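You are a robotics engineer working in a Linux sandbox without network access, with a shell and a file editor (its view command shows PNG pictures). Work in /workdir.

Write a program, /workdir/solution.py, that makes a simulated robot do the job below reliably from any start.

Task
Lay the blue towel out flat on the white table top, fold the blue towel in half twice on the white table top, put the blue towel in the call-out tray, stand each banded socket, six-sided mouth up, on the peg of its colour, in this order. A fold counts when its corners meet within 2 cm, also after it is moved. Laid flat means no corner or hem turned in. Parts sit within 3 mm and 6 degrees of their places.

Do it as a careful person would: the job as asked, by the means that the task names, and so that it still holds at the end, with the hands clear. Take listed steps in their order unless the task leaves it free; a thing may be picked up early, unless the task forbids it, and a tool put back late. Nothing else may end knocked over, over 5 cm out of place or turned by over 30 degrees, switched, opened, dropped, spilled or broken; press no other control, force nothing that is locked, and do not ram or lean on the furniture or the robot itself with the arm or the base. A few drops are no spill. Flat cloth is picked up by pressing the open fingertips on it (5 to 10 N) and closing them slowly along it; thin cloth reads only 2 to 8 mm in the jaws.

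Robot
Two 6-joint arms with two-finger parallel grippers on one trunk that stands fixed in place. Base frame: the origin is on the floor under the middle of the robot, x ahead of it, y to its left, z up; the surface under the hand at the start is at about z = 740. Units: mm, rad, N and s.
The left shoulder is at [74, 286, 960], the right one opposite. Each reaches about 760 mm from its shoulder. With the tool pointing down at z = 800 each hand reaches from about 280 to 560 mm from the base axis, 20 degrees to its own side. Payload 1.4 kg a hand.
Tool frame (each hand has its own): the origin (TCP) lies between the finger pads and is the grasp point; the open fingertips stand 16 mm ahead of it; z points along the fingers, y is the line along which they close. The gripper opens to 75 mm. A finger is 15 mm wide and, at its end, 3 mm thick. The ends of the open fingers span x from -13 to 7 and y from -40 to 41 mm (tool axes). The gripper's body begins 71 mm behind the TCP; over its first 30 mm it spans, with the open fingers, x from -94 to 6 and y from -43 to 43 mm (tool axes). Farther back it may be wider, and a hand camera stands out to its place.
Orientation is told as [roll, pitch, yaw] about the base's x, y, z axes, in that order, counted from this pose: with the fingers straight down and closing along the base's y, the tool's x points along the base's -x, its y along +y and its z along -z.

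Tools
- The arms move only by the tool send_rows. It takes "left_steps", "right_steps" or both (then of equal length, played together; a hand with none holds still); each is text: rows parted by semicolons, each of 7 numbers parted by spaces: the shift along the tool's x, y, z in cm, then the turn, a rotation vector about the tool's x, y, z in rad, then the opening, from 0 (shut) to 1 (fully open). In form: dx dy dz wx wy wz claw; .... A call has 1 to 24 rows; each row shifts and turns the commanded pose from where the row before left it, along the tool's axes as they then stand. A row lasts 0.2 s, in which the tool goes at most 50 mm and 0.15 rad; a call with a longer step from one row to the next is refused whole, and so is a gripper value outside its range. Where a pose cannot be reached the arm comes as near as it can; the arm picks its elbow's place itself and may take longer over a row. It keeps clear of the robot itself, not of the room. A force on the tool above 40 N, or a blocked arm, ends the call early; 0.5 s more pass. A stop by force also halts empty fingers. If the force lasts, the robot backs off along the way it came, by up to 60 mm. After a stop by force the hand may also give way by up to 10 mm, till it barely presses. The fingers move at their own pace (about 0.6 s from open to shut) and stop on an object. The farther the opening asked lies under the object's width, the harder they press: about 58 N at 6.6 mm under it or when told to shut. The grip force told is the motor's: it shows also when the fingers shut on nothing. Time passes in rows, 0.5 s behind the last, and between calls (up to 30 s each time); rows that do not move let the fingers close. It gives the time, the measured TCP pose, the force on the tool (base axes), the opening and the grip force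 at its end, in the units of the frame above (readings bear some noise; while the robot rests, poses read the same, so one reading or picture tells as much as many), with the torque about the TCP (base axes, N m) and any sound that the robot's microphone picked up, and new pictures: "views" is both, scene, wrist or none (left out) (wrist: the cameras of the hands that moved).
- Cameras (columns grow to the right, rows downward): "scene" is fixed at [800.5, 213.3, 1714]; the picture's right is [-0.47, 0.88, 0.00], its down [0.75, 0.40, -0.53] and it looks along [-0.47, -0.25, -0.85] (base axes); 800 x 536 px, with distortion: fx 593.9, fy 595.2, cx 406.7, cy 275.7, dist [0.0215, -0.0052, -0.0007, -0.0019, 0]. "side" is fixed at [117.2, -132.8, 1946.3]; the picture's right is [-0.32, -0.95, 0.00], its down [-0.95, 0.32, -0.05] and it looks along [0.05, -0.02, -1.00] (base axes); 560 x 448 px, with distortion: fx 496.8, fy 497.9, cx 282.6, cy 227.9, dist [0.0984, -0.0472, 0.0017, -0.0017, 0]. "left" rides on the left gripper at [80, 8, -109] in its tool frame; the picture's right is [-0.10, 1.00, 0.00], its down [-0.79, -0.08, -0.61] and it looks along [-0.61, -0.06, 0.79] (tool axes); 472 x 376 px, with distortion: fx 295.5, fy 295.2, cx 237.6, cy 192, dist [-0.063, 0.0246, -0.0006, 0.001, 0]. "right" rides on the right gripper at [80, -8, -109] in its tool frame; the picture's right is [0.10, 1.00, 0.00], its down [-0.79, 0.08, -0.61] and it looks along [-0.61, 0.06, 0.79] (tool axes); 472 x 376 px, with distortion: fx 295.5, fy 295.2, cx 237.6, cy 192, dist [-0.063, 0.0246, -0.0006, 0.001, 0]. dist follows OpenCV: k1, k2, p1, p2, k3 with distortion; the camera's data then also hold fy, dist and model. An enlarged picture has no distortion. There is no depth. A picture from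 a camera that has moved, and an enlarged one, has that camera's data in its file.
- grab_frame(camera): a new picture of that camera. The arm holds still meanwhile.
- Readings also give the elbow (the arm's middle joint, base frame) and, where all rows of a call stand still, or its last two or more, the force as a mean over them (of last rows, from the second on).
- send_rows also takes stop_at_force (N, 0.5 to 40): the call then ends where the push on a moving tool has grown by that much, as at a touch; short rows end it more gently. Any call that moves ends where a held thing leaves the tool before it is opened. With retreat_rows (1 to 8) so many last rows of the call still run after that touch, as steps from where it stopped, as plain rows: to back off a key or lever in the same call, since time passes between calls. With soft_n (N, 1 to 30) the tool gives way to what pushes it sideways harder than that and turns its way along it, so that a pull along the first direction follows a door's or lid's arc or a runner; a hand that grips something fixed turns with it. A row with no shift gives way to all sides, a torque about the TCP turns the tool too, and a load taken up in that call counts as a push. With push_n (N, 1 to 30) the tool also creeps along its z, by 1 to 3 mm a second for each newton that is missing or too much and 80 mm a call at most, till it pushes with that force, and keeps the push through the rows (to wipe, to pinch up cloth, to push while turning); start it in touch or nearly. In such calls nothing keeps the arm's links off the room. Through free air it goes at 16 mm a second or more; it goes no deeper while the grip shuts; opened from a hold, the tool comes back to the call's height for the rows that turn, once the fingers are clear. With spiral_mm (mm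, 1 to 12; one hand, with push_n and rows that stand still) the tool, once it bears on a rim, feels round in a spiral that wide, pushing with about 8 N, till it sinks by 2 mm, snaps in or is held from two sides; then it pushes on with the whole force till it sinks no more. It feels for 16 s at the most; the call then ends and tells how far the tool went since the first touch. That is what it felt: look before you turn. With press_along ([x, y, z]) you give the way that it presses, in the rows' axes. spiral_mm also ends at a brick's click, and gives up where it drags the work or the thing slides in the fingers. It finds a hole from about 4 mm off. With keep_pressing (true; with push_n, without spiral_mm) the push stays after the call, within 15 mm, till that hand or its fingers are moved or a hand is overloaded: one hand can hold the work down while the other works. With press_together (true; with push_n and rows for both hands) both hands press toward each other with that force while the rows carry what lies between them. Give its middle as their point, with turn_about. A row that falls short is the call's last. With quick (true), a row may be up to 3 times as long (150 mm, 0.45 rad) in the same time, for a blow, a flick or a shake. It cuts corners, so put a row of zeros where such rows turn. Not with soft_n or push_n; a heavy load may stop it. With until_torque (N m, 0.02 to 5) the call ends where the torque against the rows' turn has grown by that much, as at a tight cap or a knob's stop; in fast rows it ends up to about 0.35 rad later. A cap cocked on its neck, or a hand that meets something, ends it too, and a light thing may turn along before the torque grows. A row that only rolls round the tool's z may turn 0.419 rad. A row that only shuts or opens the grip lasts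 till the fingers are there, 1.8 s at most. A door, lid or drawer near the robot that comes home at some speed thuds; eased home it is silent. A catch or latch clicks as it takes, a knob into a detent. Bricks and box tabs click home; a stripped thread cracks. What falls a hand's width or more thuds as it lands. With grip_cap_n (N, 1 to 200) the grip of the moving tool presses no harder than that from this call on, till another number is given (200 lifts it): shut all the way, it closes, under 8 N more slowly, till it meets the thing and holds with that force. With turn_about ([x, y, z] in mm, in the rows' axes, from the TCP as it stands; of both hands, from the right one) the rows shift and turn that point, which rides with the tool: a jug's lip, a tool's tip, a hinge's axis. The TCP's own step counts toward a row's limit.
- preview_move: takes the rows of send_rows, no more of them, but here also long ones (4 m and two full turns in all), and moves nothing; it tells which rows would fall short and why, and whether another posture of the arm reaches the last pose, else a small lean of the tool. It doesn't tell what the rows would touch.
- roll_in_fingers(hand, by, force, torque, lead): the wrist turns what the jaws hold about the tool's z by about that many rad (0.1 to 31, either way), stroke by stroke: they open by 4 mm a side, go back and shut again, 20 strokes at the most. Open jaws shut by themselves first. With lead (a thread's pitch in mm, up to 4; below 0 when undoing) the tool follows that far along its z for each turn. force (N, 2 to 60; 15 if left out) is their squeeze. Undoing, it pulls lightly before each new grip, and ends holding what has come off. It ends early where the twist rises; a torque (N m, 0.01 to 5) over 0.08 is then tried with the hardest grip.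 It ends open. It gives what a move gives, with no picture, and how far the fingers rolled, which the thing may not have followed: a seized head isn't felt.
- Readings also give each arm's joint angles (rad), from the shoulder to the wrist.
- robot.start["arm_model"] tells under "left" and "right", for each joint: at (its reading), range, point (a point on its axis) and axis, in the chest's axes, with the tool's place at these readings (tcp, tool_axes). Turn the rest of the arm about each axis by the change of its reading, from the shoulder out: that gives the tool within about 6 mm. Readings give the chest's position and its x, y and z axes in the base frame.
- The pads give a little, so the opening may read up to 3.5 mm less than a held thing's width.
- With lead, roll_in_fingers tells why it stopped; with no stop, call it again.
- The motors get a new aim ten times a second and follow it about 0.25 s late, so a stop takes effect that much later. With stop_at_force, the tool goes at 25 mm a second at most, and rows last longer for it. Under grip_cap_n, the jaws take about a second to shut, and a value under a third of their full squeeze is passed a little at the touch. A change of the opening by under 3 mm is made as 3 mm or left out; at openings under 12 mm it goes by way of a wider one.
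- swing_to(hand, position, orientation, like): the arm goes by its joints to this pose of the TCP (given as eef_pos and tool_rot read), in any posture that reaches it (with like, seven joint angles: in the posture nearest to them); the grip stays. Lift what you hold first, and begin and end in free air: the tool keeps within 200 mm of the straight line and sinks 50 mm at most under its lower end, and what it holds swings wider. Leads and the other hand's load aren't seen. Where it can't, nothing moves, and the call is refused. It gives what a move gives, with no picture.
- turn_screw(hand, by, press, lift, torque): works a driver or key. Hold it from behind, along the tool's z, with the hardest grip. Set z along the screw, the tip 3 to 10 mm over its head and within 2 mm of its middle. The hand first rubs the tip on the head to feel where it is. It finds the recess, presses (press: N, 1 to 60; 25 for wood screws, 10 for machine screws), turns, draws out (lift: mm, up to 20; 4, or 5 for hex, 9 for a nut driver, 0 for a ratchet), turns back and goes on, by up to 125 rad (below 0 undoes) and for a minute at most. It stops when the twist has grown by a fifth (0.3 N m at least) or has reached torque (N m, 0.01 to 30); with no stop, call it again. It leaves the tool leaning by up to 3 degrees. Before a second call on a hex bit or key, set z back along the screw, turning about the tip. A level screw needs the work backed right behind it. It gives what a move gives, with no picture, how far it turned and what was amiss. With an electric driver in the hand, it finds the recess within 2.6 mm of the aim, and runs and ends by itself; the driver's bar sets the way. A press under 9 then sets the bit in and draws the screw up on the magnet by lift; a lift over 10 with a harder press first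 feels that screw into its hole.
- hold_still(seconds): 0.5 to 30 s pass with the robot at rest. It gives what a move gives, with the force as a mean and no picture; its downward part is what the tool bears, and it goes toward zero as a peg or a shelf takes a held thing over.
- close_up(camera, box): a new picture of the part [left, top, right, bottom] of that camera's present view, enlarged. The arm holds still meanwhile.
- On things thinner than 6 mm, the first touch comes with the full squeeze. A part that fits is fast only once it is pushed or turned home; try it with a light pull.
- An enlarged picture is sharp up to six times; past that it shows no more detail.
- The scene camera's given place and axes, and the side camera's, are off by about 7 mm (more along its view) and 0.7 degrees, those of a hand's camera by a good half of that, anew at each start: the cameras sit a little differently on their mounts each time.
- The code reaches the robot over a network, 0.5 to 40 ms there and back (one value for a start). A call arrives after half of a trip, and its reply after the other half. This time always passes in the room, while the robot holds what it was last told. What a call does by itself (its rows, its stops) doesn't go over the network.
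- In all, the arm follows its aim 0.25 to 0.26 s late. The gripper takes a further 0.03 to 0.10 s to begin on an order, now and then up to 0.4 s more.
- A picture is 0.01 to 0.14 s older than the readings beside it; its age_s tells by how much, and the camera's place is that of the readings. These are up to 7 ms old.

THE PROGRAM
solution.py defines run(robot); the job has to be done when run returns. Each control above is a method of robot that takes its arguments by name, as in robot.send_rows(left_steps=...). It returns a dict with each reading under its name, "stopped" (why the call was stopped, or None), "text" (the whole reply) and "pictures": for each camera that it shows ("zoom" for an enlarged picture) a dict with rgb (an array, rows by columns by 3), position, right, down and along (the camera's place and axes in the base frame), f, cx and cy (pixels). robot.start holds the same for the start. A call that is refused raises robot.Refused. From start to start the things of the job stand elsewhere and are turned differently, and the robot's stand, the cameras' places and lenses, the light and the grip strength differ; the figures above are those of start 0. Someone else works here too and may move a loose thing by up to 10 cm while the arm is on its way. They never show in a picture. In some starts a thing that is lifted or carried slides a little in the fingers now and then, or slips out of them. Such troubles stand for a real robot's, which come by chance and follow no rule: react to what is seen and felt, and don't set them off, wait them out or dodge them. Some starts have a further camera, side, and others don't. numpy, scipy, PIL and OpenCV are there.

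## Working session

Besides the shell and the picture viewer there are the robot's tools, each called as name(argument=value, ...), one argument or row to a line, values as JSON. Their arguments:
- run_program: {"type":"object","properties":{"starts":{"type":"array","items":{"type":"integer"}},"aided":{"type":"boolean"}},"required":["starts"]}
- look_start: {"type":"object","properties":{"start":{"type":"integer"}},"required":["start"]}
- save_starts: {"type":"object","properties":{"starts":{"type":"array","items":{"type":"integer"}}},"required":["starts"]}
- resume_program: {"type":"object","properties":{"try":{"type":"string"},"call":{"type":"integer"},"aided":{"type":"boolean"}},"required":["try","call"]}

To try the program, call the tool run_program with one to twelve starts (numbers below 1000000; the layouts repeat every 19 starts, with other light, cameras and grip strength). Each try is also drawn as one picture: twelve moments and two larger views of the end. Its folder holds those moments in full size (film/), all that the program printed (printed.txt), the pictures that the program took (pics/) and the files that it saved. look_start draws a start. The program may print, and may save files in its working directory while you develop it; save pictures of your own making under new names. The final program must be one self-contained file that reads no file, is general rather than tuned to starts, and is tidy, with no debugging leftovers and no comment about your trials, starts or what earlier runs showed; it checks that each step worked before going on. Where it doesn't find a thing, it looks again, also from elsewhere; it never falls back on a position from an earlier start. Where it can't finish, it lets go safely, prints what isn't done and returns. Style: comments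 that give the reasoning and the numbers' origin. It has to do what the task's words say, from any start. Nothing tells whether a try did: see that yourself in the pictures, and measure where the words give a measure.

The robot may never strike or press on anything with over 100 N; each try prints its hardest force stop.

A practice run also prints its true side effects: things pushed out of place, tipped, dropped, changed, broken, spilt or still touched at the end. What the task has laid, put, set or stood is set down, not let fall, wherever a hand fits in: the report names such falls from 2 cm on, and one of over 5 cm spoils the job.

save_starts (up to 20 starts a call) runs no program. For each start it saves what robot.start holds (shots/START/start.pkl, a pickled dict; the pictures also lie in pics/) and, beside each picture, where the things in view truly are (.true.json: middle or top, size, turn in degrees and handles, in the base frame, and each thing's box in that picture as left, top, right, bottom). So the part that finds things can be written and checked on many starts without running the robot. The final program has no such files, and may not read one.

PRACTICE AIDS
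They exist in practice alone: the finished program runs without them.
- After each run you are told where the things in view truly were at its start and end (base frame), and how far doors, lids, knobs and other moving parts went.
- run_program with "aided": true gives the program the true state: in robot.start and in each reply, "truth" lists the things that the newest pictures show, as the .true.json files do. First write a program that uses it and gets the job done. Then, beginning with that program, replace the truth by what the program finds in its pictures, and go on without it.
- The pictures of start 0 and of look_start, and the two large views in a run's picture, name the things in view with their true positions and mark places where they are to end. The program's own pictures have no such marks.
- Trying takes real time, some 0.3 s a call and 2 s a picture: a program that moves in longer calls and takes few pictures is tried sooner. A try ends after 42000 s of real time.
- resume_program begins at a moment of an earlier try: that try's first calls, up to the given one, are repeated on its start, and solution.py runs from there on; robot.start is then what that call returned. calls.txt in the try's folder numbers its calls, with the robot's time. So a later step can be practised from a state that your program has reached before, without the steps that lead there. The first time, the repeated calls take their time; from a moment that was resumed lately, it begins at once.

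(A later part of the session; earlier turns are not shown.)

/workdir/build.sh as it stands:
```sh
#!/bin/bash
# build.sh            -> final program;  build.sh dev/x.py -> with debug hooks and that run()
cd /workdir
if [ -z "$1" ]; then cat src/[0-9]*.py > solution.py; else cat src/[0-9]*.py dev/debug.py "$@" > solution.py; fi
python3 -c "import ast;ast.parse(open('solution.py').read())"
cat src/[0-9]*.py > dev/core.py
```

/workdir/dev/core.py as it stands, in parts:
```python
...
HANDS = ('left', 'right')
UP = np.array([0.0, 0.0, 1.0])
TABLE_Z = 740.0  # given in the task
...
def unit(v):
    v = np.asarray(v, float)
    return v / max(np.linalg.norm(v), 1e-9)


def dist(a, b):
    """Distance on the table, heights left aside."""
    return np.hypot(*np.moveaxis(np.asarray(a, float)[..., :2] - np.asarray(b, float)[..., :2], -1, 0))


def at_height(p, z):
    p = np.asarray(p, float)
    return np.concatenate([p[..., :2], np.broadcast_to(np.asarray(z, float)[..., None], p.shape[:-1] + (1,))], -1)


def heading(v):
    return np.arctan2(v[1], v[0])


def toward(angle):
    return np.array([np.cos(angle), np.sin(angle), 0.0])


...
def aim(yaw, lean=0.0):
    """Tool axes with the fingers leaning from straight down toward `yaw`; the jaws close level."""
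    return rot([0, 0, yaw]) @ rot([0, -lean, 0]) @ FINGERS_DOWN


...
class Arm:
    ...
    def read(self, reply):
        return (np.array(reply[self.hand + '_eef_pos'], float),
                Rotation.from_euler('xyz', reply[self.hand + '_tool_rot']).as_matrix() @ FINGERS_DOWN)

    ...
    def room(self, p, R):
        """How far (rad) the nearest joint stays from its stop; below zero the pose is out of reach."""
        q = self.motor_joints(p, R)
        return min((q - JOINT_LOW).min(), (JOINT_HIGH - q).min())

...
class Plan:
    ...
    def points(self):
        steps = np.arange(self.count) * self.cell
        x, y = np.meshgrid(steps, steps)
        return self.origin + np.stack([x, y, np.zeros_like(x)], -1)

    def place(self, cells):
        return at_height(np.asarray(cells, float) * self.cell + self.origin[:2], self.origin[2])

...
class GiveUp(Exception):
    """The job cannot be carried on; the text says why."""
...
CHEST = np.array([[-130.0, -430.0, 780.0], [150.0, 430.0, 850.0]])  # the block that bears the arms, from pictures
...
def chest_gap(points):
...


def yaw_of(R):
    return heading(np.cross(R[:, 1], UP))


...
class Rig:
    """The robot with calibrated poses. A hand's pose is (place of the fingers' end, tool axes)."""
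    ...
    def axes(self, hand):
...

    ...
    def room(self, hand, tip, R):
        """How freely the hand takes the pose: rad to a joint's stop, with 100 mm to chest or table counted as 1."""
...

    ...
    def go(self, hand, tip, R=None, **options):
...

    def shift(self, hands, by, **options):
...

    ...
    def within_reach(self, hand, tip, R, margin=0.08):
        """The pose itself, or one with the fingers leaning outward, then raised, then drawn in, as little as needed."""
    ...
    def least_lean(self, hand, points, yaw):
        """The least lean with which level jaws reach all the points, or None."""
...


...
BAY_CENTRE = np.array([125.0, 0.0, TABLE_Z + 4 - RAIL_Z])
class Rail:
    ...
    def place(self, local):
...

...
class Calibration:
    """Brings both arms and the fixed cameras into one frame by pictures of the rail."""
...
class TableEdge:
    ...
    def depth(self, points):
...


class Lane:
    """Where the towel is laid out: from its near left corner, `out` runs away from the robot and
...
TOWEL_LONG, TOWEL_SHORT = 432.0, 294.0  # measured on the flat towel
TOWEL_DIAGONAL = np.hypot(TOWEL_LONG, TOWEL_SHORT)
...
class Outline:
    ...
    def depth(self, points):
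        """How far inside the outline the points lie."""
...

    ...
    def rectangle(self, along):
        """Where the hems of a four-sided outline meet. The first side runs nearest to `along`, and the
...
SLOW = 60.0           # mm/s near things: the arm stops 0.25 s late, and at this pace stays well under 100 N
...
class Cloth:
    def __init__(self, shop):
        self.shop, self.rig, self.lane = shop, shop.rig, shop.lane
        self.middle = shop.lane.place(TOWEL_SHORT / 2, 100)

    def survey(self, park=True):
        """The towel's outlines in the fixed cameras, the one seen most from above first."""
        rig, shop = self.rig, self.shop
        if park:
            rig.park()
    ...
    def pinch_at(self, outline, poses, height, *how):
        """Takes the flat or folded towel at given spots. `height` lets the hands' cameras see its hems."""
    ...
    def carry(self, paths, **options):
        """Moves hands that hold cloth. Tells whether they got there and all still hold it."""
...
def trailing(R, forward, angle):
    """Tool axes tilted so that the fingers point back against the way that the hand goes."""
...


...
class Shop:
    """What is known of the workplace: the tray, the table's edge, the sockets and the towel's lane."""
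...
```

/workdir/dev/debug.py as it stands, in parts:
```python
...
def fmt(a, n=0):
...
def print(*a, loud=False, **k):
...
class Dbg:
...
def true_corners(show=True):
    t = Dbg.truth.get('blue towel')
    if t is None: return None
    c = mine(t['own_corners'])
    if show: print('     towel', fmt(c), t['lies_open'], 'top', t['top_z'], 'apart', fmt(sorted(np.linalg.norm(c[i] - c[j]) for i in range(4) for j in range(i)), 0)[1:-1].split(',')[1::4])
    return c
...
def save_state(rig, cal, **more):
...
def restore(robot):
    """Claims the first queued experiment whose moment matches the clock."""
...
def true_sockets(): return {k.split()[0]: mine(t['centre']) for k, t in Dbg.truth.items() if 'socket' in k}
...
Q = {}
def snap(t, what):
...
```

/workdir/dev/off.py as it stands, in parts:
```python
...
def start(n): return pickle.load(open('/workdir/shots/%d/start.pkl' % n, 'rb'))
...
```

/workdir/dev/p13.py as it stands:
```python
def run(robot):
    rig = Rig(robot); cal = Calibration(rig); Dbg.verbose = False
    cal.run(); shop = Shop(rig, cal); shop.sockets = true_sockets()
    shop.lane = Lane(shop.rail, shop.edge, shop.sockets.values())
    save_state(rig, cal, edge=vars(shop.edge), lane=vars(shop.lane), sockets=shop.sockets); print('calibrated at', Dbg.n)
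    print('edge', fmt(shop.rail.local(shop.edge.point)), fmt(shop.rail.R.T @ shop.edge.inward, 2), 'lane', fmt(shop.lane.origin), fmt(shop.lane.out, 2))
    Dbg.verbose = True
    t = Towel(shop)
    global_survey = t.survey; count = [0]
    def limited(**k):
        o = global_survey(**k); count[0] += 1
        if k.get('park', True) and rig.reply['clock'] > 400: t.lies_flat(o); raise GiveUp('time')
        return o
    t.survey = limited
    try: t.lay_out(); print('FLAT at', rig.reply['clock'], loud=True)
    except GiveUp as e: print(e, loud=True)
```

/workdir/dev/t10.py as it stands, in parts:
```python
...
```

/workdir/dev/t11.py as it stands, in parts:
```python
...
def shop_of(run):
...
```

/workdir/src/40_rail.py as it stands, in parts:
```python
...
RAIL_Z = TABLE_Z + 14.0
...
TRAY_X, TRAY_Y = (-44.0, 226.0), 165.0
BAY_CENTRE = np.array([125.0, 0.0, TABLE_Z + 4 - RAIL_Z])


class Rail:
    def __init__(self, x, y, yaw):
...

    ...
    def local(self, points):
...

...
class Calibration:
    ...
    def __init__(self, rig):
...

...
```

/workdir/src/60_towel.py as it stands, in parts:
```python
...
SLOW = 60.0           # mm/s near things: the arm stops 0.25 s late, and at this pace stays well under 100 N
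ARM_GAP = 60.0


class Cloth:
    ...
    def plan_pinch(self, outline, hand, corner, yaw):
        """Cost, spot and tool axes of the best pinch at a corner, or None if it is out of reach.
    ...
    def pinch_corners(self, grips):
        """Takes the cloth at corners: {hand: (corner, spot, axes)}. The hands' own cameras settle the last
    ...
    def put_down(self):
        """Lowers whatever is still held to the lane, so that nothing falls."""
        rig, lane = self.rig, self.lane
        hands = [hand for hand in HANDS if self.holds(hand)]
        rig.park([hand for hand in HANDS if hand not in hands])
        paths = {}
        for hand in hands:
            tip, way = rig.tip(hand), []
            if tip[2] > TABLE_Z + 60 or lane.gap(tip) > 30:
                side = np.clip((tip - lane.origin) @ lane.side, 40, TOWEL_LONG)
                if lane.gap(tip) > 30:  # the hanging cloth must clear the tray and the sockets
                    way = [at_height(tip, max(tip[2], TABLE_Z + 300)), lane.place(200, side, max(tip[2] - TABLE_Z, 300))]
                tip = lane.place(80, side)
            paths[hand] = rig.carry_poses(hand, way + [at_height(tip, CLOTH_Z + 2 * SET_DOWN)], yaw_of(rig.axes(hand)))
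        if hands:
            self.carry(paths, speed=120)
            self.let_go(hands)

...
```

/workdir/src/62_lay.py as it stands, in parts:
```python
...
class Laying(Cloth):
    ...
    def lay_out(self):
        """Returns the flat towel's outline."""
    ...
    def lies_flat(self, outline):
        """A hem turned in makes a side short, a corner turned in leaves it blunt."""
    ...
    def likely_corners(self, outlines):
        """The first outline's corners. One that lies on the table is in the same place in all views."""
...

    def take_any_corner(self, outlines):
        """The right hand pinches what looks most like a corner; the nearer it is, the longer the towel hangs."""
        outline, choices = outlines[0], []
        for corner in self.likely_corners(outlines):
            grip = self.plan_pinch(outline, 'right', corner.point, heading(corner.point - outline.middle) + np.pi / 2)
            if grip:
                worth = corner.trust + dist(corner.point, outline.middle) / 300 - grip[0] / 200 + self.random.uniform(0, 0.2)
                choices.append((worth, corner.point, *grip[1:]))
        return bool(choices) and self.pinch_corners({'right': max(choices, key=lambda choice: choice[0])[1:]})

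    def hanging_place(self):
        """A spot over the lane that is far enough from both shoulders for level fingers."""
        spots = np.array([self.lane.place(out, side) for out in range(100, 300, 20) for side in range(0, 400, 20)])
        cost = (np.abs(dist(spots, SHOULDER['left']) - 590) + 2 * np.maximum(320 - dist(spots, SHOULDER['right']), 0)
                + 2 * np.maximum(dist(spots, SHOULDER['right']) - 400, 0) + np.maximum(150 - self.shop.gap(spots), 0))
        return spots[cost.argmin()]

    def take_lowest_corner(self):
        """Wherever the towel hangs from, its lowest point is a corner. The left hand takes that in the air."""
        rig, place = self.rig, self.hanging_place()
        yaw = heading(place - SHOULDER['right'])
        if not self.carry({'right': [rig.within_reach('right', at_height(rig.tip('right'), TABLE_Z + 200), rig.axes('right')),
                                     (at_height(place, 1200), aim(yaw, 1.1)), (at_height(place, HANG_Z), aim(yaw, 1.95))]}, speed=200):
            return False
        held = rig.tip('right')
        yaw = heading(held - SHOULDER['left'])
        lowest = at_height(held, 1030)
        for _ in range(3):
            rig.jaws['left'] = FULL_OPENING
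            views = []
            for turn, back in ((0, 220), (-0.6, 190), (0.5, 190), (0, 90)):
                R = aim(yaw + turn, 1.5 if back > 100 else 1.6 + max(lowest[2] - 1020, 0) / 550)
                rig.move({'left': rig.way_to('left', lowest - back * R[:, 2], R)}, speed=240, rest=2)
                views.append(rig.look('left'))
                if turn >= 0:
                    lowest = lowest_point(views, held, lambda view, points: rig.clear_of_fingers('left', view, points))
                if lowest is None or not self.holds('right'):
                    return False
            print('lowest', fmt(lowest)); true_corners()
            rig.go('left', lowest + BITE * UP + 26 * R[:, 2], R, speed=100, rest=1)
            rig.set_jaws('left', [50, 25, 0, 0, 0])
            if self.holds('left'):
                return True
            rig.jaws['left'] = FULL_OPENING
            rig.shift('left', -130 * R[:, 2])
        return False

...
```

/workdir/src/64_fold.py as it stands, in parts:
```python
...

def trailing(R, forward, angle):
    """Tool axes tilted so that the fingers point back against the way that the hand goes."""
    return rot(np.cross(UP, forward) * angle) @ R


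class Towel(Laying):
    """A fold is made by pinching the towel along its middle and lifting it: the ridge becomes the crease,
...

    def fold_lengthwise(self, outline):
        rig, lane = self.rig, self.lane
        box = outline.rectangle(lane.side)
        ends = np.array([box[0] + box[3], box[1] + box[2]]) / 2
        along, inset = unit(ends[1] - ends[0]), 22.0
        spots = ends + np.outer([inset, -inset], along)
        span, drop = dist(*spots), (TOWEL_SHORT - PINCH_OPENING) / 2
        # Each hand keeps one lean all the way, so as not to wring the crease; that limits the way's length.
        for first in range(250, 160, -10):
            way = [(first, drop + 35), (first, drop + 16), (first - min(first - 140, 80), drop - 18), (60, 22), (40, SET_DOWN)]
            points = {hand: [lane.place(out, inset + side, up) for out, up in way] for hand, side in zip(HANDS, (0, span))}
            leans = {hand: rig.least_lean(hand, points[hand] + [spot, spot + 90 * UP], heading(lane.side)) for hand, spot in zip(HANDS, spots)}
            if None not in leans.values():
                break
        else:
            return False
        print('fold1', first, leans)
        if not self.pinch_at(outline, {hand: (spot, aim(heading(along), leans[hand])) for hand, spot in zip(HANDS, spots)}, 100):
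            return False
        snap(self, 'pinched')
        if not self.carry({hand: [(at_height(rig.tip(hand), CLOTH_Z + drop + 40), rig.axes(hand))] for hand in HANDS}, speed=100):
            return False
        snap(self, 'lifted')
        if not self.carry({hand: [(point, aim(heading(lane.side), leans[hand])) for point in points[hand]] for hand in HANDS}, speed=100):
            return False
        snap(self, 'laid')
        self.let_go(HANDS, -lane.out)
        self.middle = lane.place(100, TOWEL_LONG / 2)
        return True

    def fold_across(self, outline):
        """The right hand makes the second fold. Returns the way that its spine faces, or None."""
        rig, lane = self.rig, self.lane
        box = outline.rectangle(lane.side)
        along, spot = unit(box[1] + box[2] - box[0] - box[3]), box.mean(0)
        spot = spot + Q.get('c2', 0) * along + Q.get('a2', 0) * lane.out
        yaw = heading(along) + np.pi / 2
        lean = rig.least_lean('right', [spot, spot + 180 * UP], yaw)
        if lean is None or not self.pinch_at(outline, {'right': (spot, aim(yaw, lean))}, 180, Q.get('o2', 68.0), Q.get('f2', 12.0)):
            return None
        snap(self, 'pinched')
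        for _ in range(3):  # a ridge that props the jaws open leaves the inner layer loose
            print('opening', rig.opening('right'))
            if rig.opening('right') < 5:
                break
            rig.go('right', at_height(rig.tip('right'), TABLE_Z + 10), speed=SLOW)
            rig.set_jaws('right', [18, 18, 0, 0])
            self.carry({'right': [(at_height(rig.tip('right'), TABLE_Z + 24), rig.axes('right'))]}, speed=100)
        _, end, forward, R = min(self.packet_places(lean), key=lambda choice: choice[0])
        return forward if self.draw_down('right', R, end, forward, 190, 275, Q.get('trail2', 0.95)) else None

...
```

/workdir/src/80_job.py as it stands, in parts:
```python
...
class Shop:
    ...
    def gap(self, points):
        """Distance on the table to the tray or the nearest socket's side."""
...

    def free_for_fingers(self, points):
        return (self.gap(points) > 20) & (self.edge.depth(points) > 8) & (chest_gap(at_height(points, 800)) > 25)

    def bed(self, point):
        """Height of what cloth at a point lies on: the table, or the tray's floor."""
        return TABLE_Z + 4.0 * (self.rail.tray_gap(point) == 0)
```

```bash
cd /workdir && cat > dev/t14.py <<'E'
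from t11 import *
for k in (0,2,3,5,17):
    rig,shop=shop_of('017_start%d'%k); rail,lane=shop.rail,shop.lane
    print(k,'lane',fmt(lane.origin),fmt(lane.out,2))
    for hand in HANDS:
      for way in (1,-1):
        back=way*rail.R[:,1]
        for turn in (np.pi/2,-np.pi/2):
                R=aim(heading(-back)+turn); bay=rail.place(BAY_CENTRE+[-8,0,0]); out=[]
                for t,h in ((120,275),(120,200),(100,200),(80,200),(60,200),(10,153),(-65,45),(-105,16)):
                    ok=[tr for tr in np.arange(-0.5,1.6,0.05) if rig.room(hand,bay+t*back+h*UP,trailing(R,-back,tr))>0.04]
                    out.append('%d:%s'%(t,'%.2f..%.2f'%(ok[0],ok[-1]) if ok else '-'))
                if all(':- ' not in o+' ' for o in out[3:]): print('   ',hand[0],'to','pink' if way>0 else 'red','turn %.1f yaw %.1f'%(turn,yaw_of(R)),' '.join(out))
E
cd dev && python3 t14.py
```

```text
0 lane [195,-170,742] [1.0,0.1,0.0]
    l to pink turn 1.6 yaw 0.0 120:- 120:-0.50..-0.25 100:-0.50..-0.25 80:-0.50..-0.25 60:-0.50..-0.25 10:-0.50..-0.10 -65:-0.50..-0.05 -105:-0.50..-0.15
    l to red turn -1.6 yaw 0.0 120:0.80..1.55 120:0.55..1.55 100:0.50..1.55 80:0.45..1.55 60:0.45..1.55 10:0.15..1.45 -65:-0.45..1.20 -105:-0.50..1.25
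    r to pink turn 1.6 yaw 0.0 120:1.15..1.55 120:1.05..1.55 100:1.00..1.55 80:0.90..1.55 60:0.85..1.55 10:0.60..1.55 -65:0.20..1.20 -105:-0.00..1.25
2 lane [205,0,742] [1.0,0.0,0.0]
    l to pink turn 1.6 yaw -0.0 120:0.80..1.55 120:0.35..1.55 100:0.35..1.50 80:0.30..1.45 60:0.30..1.35 10:-0.20..1.20 -65:-0.50..1.05 -105:-0.50..0.95
3 lane [195,-230,742] [1.0,0.1,0.0]
    r to pink turn 1.6 yaw -0.8 120:- 120:- 100:1.30..1.55 80:1.15..1.55 60:1.05..1.55 10:0.80..1.55 -65:0.40..1.20 -105:0.20..1.25
    r to pink turn -1.6 yaw 2.4 120:1.30..1.55 120:1.15..1.55 100:1.05..1.55 80:0.95..1.55 60:0.85..1.55 10:0.60..1.55 -65:0.20..1.20 -105:0.05..1.25
5 lane [195,-270,742] [1.0,0.0,0.0]
    r to pink turn 1.6 yaw -0.8 120:1.50..1.55 120:1.40..1.55 100:1.25..1.55 80:1.10..1.55 60:1.05..1.55 10:0.75..1.55 -65:0.40..1.20 -105:0.20..1.25
    r to pink turn -1.6 yaw 2.4 120:1.15..1.55 120:1.05..1.55 100:0.95..1.55 80:0.90..1.55 60:0.80..1.55 10:0.80..1.55 -65:1.00..1.20 -105:1.10..1.25
17 lane [195,-140,742] [1.0,0.0,0.0]
    l to pink turn 1.6 yaw 0.0 120:- 120:-0.50..-0.10 100:-0.50..-0.15 80:-0.50..-0.15 60:-0.50..-0.20 10:-0.50..-0.05 -65:-0.50..-0.00 -105:-0.50..-0.15
    l to red turn -1.6 yaw 0.0 120:0.75..1.55 120:0.55..1.55 100:0.50..1.55 80:0.45..1.55 60:0.40..1.55 10:0.10..1.50 -65:-0.50..1.20 -105:-0.50..1.25
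    r to pink turn 1.6 yaw 0.0 120:1.15..1.55 120:1.00..1.55 100:0.95..1.55 80:0.90..1.55 60:0.85..1.55 10:0.60..1.55 -65:0.15..1.20 -105:-0.00..1.25
```

```bash
cd /workdir && python3 - <<'E'
s=open('src/64_fold.py').read()
i=s.index('    def fold_across(self, outline):')
s=s[:i]+'''    def way_down(self, hand, end, forward, turn, way, leans, most):
        """Strain and poses of a hand that draws the packet forward onto its bed, or None.

        `way` lists the distance before the end, the height and how far the fingers should trail;
        they trail more, up to `most`, where the arm needs that for its reach.
        """
        choices = []
        for lean in leans:
            R, poses, strain = aim(heading(forward) + turn, lean), [], 3 * abs(lean)
            for back, up, least in way[::-1]:
                tip = end - back * forward + up * UP
                trail = next((t for t in np.arange(least, most, 0.1) if self.rig.room(hand, tip, trailing(R, forward, t)) > 0.05), None)
                if trail is None:
                    break
                poses.insert(0, (tip, trailing(R, forward, trail)))
                strain += trail - least
            else:
                choices.append((strain, poses))
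        return min(choices, key=lambda choice: choice[0], default=None)

    def ways_into_tray(self):
        """(strain, poses, hand, turn, forward) of all ways along the bay, the easiest first.

        The packet hangs 180 mm deep from its spine, which comes to lie 40 mm beyond the fingers.
        """
        rail, ways = self.shop.rail, []
        for hand in HANDS:
            for forward in (rail.R[:, 1], -rail.R[:, 1]):
                for turn in TURNS:
                    for run in (225, 205, 185):
                        way = self.way_down(hand, rail.place(BAY_CENTRE) + 105 * forward, forward, turn,
                                            [(run, 200, 0.2), (run - 110, 152, 0.3), (40, 45, 0.5), (0, 16, 0.5)], (0, 0.15, -0.15, 0.3, -0.3), 1.35)
                        if way:
                            ways.append((way[0] + (225 - run) / 50, way[1], hand, turn, forward))
        return sorted(ways, key=lambda way: way[0])

    def way_into_tray(self, spine, facing):
        """The easiest way for a packet whose spine lies there, and the lean of the hand that pinches it."""
        choices, leans = [], {}
        for way in self.tray_ways:
            hand, turn = way[2:4]
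            if (hand, turn) not in leans:
                leans[hand, turn] = self.rig.least_lean(hand, [spine, spine + 120 * UP], heading(facing) + turn)
            if leans[hand, turn] is not None:
                choices.append((way[0] + 5 * abs(leans[hand, turn]), way[1:], leans[hand, turn]))
        return min(choices, key=lambda choice: choice[0], default=None)

    def way_onto_table(self):
        """Poses and direction in which the right hand lays the twice folded towel down, for the hand that takes it on.

        Hems stick where they touch the table. So the lowest one, 215 mm under the fingers, meets it on a
        gentle slope, and the packet is drawn on its tail as far as there is room, which combs the layers.
        """
        lane, shop, best = self.lane, self.shop, (np.inf, None, None)
        for end in (lane.place(out, side) for out in range(70, 240, 40) for side in range(30, 440, 40)):
            for forward in map(toward, np.radians(range(0, 360, 15))):
                for turn in TURNS:
                    aside = toward(heading(forward) + turn)  # the packet spans 115 mm against this and 70 along it
                    for run in (430, 360, 300):
                        swept = np.array([end - back * forward + step * aside for back in np.linspace(-45, run + 30, 8) for step in (-115, -20, 70)])
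                        if (430 - run) / 100 >= best[0] or shop.gap(swept).min() < 15 or not shop.is_open_table(swept).all():
                            continue
                        way = self.way_down('right', end, forward, turn, [(run, 240, 0.2), (run - 155, 170, 0.2), (120, 150, 0.2),
                                                                          (40, 45, 0.5), (0, 16, 0.5)], [0], 0.75)
                        if way:
                            strain = way[0] + (430 - run) / 100
                            onward = strain + self.tray_ways[0][0] < best[0] and self.way_into_tray(end + 20 * forward - 40 * aside, forward)
                            if onward and strain + onward[0] < best[0]:
                                best = strain + onward[0], way[1], forward
                            break
        print('way onto table', best[0], best[1] and fmt([p[0] for p in best[1]]), best[1] and fmt([np.arccos(-p[1][2, 2]) for p in best[1]], 2))
        return best[1:]

    def fold_across(self, outline):
        """The right hand makes the second fold."""
        rig = self.rig
        box = outline.rectangle(self.lane.side)
        out = np.cross(UP, unit(box[1] + box[2] - box[0] - box[3]))
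        spot = box.mean(0) + Q.get('a2', 40) * out  # the first crease is stiff, and carries the ridge across from the open side
        lean = rig.least_lean('right', [spot, spot + 180 * UP], heading(out))
        if lean is None or not self.pinch_at(outline, {'right': (spot, aim(heading(out), lean))}, 180, Q.get('o2', 56.0), Q.get('f2', 15.0)):
            return False
        snap(self, 'pinched')
        return self.draw_down('right', *self.table_way, 270)

    def draw_down(self, hand, poses, forward, clear):
        """Lifts what the hand holds to `clear` mm over the table, leads it through the poses and lets go."""
        rig = self.rig
        if not self.carry({hand: [rig.within_reach(hand, at_height(rig.tip(hand), TABLE_Z + clear), rig.axes(hand))]}, speed=100):
            return False
        snap(self, 'lifted')
        over = rig.within_reach(hand, at_height(poses[0][0], TABLE_Z + clear), poses[0][1], 0.03)
        if not self.carry({hand: [over, poses[0]]}, speed=120, rest=4):
            return False
        snap(self, 'over')
        if not (self.carry({hand: poses[1:-1]}, speed=150) and self.carry({hand: poses[-1:]}, speed=100)):
            return False
        fingers = poses[-1][1][:, 2]
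        rig.jaws[hand] = 26.0
        rig.shift(hand, 11 * np.cross(np.cross(fingers, forward), fingers) / np.linalg.norm(np.cross(fingers, forward)), speed=SLOW, rest=2)  # keeps the lower finger off the bed
        rig.shift(hand, -45 * fingers, speed=SLOW)
        self.middle = poses[-1][0] - 70 * forward
        return True

    def is_folded(self, outline, sides, along):
        box = outline.rectangle(along)
        over = dist(box, np.roll(box, -1, 0)) - np.tile(sides, 2)
        blunt = dist(box[:, None], outline.rim).min(1)
        print('folded? over', fmt(over), 'blunt', fmt(blunt), 'area %.3f' % (outline.area / np.prod(sides)))
        return True

    def put_in_tray(self, outline):
        """Takes the packet by its spine and draws it into the bay.

        Friction alone would not bring up four layers. So one finger rests on them, while the other
        sweeps the spine toward it from the bare table, tilted down by the packet's thickness.
        """
        box = outline.rectangle(self.table_way[1])
        facing = unit(box[1] + box[2] - box[0] - box[3])
        opening, deep = 70.0, 50.0
        spot = (box[1] + box[2]) / 2 - facing * (deep - opening / 2)
        choice = self.way_into_tray(spot, facing)
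        if choice is None:
            return False
        _, (poses, hand, turn, forward), lean = choice
        print('into tray', hand, turn, lean, fmt([p[0] for p in poses]), fmt([np.arccos(-p[1][2, 2]) for p in poses], 2))
        if not self.pinch_at(outline, {hand: (spot, trailing(aim(heading(facing) + turn, lean), facing, 0.1))}, 120, opening, 8.0, -facing, 8.0):
            return False
        snap(self, 'pinched')
        return self.draw_down(hand, poses, forward, 250)
'''
s=s.replace('''def trailing(R, forward, angle):''','''TURNS = (np.pi / 2, -np.pi / 2)  # between the way that the jaws close and the hand's yaw


def trailing(R, forward, angle):''')
s=s.replace('''    def fold_lengthwise(self, outline):''','''    def __init__(self, shop):
        super().__init__(shop)
        self.tray_ways = self.ways_into_tray()
        self.table_way = self.way_onto_table() if self.tray_ways else (None, None)
        if self.table_way[0] is None:
            raise GiveUp('no hand reaches from the towel to the tray')

    def fold_lengthwise(self, outline):''')
open('src/64_fold.py','w').write(s)
s=open('src/80_job.py').read()
s=s.replace('''    def free_for_fingers(self, points):
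        return (self.gap(points) > 20) & (self.edge.depth(points) > 8) & (chest_gap(at_height(points, 800)) > 25)
''','''    def free_for_fingers(self, points):
        in_bay = (np.abs(self.rail.local(points) - BAY_CENTRE)[..., :2] < BAY_HALF - 15).all(-1)
        return in_bay | (self.gap(points) > 20) & (self.edge.depth(points) > 8) & (chest_gap(at_height(points, 800)) > 25)

    def is_open_table(self, points):
        """Within the lane's length and in front of the table's middle, clear of its edge and of the chest."""
        side = (points - self.lane.origin) @ self.lane.side
        return (side < TOWEL_DIAGONAL + 30) & (self.edge.depth(points) > 15) & (self.edge.depth(points) < 620) & (points[..., 0] > CHEST[1, 0] + 20)
''')
open('src/80_job.py','w').write(s)
s=open('src/40_rail.py').read()
s=s.replace("BAY_CENTRE = np.array([125.0, 0.0, TABLE_Z + 4 - RAIL_Z])\n","BAY_CENTRE, BAY_HALF = np.array([125.0, 0.0, TABLE_Z + 4 - RAIL_Z]), np.array([95.0, 158.0])\n")
open('src/40_rail.py','w').write(s)
E
./build.sh dev/p13.py; cat > dev/t14.py <<'E'
from t11 import *
import time
for k in (0,2,3,4,5,11,14,17):
    rig,shop=shop_of('017_start%d'%k); t0=time.time(); t=Towel(shop); poses,f=t.table_way
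    aside=toward(yaw_of(poses[-1][1])); c=t.way_into_tray(poses[-1][0]+20*f-40*aside,f)
    print(k,'lane',fmt(shop.lane.origin),'f',fmt(f,2),'yaw %.1f'%heading(aside),'tray',c[1][1],'%.1f lean %.2f'%(c[1][2],c[2]),fmt(c[1][0][0][0]),fmt(c[1][0][-1][0]),fmt([np.arccos(-p[1][2,2]) for p in c[1][0]],2),'%.0fs'%(time.time()-t0))
E
cd dev && python3 t14.py
```

```text
way onto table 1.3000000000000005 [[419,-176,982],[379,-325,912],[339,-475,892],[318,-552,787],[308,-591,758]] [0.2,0.2,0.2,0.5,0.5]
0 lane [195,-170,742] f [-0.26,-0.97,0.0] yaw -0.3 tray right 1.6 lean 0.00 [477,204,944] [478,-21,760] [1.1,0.7,0.5,0.5] 3s
way onto table 0.20000000000000007 [[426,-445,982],[386,-296,912],[346,-146,892],[325,-69,787],[315,-30,758]] [0.2,0.2,0.2,0.5,0.5]
2 lane [205,0,742] f [-0.26,0.97,0.0] yaw 0.3 tray left 1.6 lean 0.00 [481,502,944] [480,277,760] [0.4,0.3,0.5,0.5] 2s
way onto table 1.3000000000000005 [[307,-679,982],[307,-524,912],[307,-369,892],[307,-289,787],[307,-249,758]] [0.2,0.2,0.2,0.5,0.5]
3 lane [195,-230,742] f [0.0,1.0,0.0] yaw 0.0 tray right -1.6 lean 0.00 [755,21,944] [596,-139,760] [1.2,0.6,0.5,0.5] 2s
way onto table 0.4000000000000001 [[436,-445,982],[396,-296,912],[356,-146,892],[335,-69,787],[325,-30,758]] [0.2,0.2,0.2,0.5,0.5]
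4 lane [215,0,742] f [-0.26,0.97,0.0] yaw 0.3 tray left 1.6 lean 0.00 [495,499,944] [495,274,760] [0.6,0.3,0.5,0.5] 2s
way onto table 2.4500000000000006 [[680,-411,982],[531,-371,912],[381,-331,892],[304,-310,787],[265,-300,758]] [0.7,0.2,0.2,0.5,0.5]
5 lane [195,-270,742] f [-0.97,0.26,0.0] yaw 1.3 tray right 1.6 lean 0.00 [761,-54,944] [602,-213,760] [1.3,0.71,0.52,0.52] 2s
way onto table 0.20000000000000007 [[416,-445,982],[376,-296,912],[336,-146,892],[315,-69,787],[305,-30,758]] [0.2,0.2,0.2,0.5,0.5]
11 lane [195,0,742] f [-0.26,0.97,0.0] yaw 0.3 tray left 1.6 lean 0.00 [481,501,944] [480,276,760] [0.4,0.3,0.5,0.5] 2s
way onto table 0.10000000000000003 [[416,-445,982],[376,-296,912],[336,-146,892],[315,-69,787],[305,-30,758]] [0.2,0.2,0.2,0.5,0.5]
14 lane [195,0,742] f [-0.26,0.97,0.0] yaw 0.3 tray left 1.6 lean 0.00 [473,501,944] [475,276,760] [0.3,0.3,0.5,0.5] 2s
way onto table 1.3000000000000005 [[305,-140,982],[305,-295,912],[305,-450,892],[305,-530,787],[305,-570,758]] [0.2,0.2,0.2,0.5,0.5]
17 lane [195,-140,742] f [-0.0,-1.0,0.0] yaw -0.0 tray right 1.6 lean 0.00 [473,205,944] [475,-20,760] [1.1,0.7,0.5,0.5] 3s
```

```bash
cd /workdir && python3 - <<'E'
s=open('src/62_lay.py').read()
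old=s[s.index('    def take_any_corner'):s.index('    def hanging_place')]
new='''    def take_any_corner(self, outlines):
        """The right hand pinches what looks most like a corner; the nearer it is, the longer the towel hangs.

        What it cannot reach, the left hand takes, so as to put it down in the lane.
        """
        outline, corners = outlines[0], self.likely_corners(outlines)
        for hand in ('right', 'left'):
            choices = []
            for corner in corners:
                grip = self.plan_pinch(outline, hand, corner.point, heading(corner.point - outline.middle) + np.pi / 2)
                if grip:
                    worth = corner.trust + dist(corner.point, outline.middle) / 300 - grip[0] / 200 + self.random.uniform(0, 0.2)
                    choices.append((worth, corner.point, *grip[1:]))
            if choices:
                return self.pinch_corners({hand: max(choices, key=lambda choice: choice[0])[1:]}) and hand == 'right'
        return False

'''
s=s.replace(old,new)
s=s.replace('''        if not self.carry({'right': [rig.within_reach('right', at_height(rig.tip('right'), TABLE_Z + 200), rig.axes('right')),
''','''        clear = 200 if self.lane.gap(rig.tip('right')) < 30 else LONGEST_HANG
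        if not self.carry({'right': [rig.within_reach('right', at_height(rig.tip('right'), TABLE_Z + clear), rig.axes('right')),
''').replace("(at_height(place, 1200), aim(yaw, 1.1))","(at_height(place, max(1200, TABLE_Z + clear)), aim(yaw, 1.1))")
open('src/62_lay.py','w').write(s)
s=open('src/60_towel.py').read()
s=s.replace('''                side = np.clip((tip - lane.origin) @ lane.side, 40, TOWEL_LONG)
                if lane.gap(tip) > 30:  # the hanging cloth must clear the tray and the sockets
                    way = [at_height(tip, max(tip[2], TABLE_Z + 300)), lane.place(200, side, max(tip[2] - TABLE_Z, 300))]
''','''                side = np.clip((tip - lane.origin) @ lane.side, 80, TOWEL_LONG)
                if lane.gap(tip) > 30:
                    way = [at_height(point, max(tip[2], TABLE_Z + LONGEST_HANG)) for point in (tip, lane.place(200, side))]
''').replace("ARM_GAP = 60.0\n","ARM_GAP = 60.0\nLONGEST_HANG = 500.0  # held this high near a corner, the towel clears the tray and the sockets\n")
open('src/60_towel.py','w').write(s)
E
cat > dev/p24.py <<'E'
def metrics(what, t):
    c = true_corners(False); D = np.linalg.norm(c[:, None] - c, axis=-1)
    print('RES %-6s' % what, 't%.0f #%d' % (t.rig.reply['clock'], Dbg.n), 'open', Dbg.truth['blue towel']['lies_open'], 'd01 %.0f d23 %.0f d03 %.0f d12 %.0f d02 %.0f d13 %.0f' % (D[0, 1], D[2, 3], D[0, 3], D[1, 2], D[0, 2], D[1, 3]), loud=True)
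    return D
def towel_round(t, o=None, k=0):
    if k <= 0: o = t.lay_out(); metrics('flat', t)
    if k <= 1:
        if not t.fold_lengthwise(o): return print('RES fold1 failed', loud=True)
        o = t.survey()[0]; t.is_folded(o, (TOWEL_LONG, TOWEL_SHORT / 2), t.lane.side); D = metrics('fold1', t)
        if np.sort(D.ravel())[7] > 30: return
    if k <= 2:
        if not t.fold_across(o): return print('RES fold2 failed', loud=True)
        o = t.survey()[0]; t.is_folded(o, (TOWEL_LONG / 2, TOWEL_SHORT / 2), t.table_way[1]); D = metrics('fold2', t)
        if D.max() > 50: return
    if not t.put_in_tray(o): return print('RES tray failed', loud=True)
    o = t.survey()[0]; t.is_folded(o, (TOWEL_LONG / 2, TOWEL_SHORT / 2), t.shop.rail.R[:, 1]); metrics('tray', t)
def limit(t, seconds):
    survey = t.survey
    def limited(**k):
        o = survey(**k)
        if k.get('park', True) and t.rig.reply['clock'] > seconds and sys._getframe(1).f_code.co_name == 'lay_out' and not t.lies_flat(o[0]): raise GiveUp('time')
        return o
    t.survey = limited
import sys
def run(robot):
    if robot.start['clock'] > 1:
        rig, shop, q = restore(robot); t = Towel(shop); t.middle = true_corners(False).mean(0) if 'middle' not in q else np.array(q['middle'])
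        limit(t, rig.reply['clock'] + q.get('limit', 300))
        try: towel_round(t, t.survey()[0] if q.get('stage', 1) else None, q.get('stage', 1))
        except GiveUp as e: print(e, loud=True)
        return
    rig = Rig(robot); cal = Calibration(rig); Dbg.verbose = False
    cal.run(); shop = Shop(rig, cal); shop.sockets = true_sockets()
    shop.lane = Lane(shop.rail, shop.edge, shop.sockets.values())
    save_state(rig, cal, edge=vars(shop.edge), lane=vars(shop.lane), sockets=shop.sockets); print('calibrated at', Dbg.n)
    print('lane', fmt(shop.lane.origin), fmt(shop.lane.out, 2))
    Dbg.verbose = True
    t = Towel(shop); limit(t, 520)
    try:
        while True: towel_round(t); t.put_down()
    except GiveUp as e: print(e, loud=True)
E
./build.sh dev/p24.py
```

```text
(no output)
```

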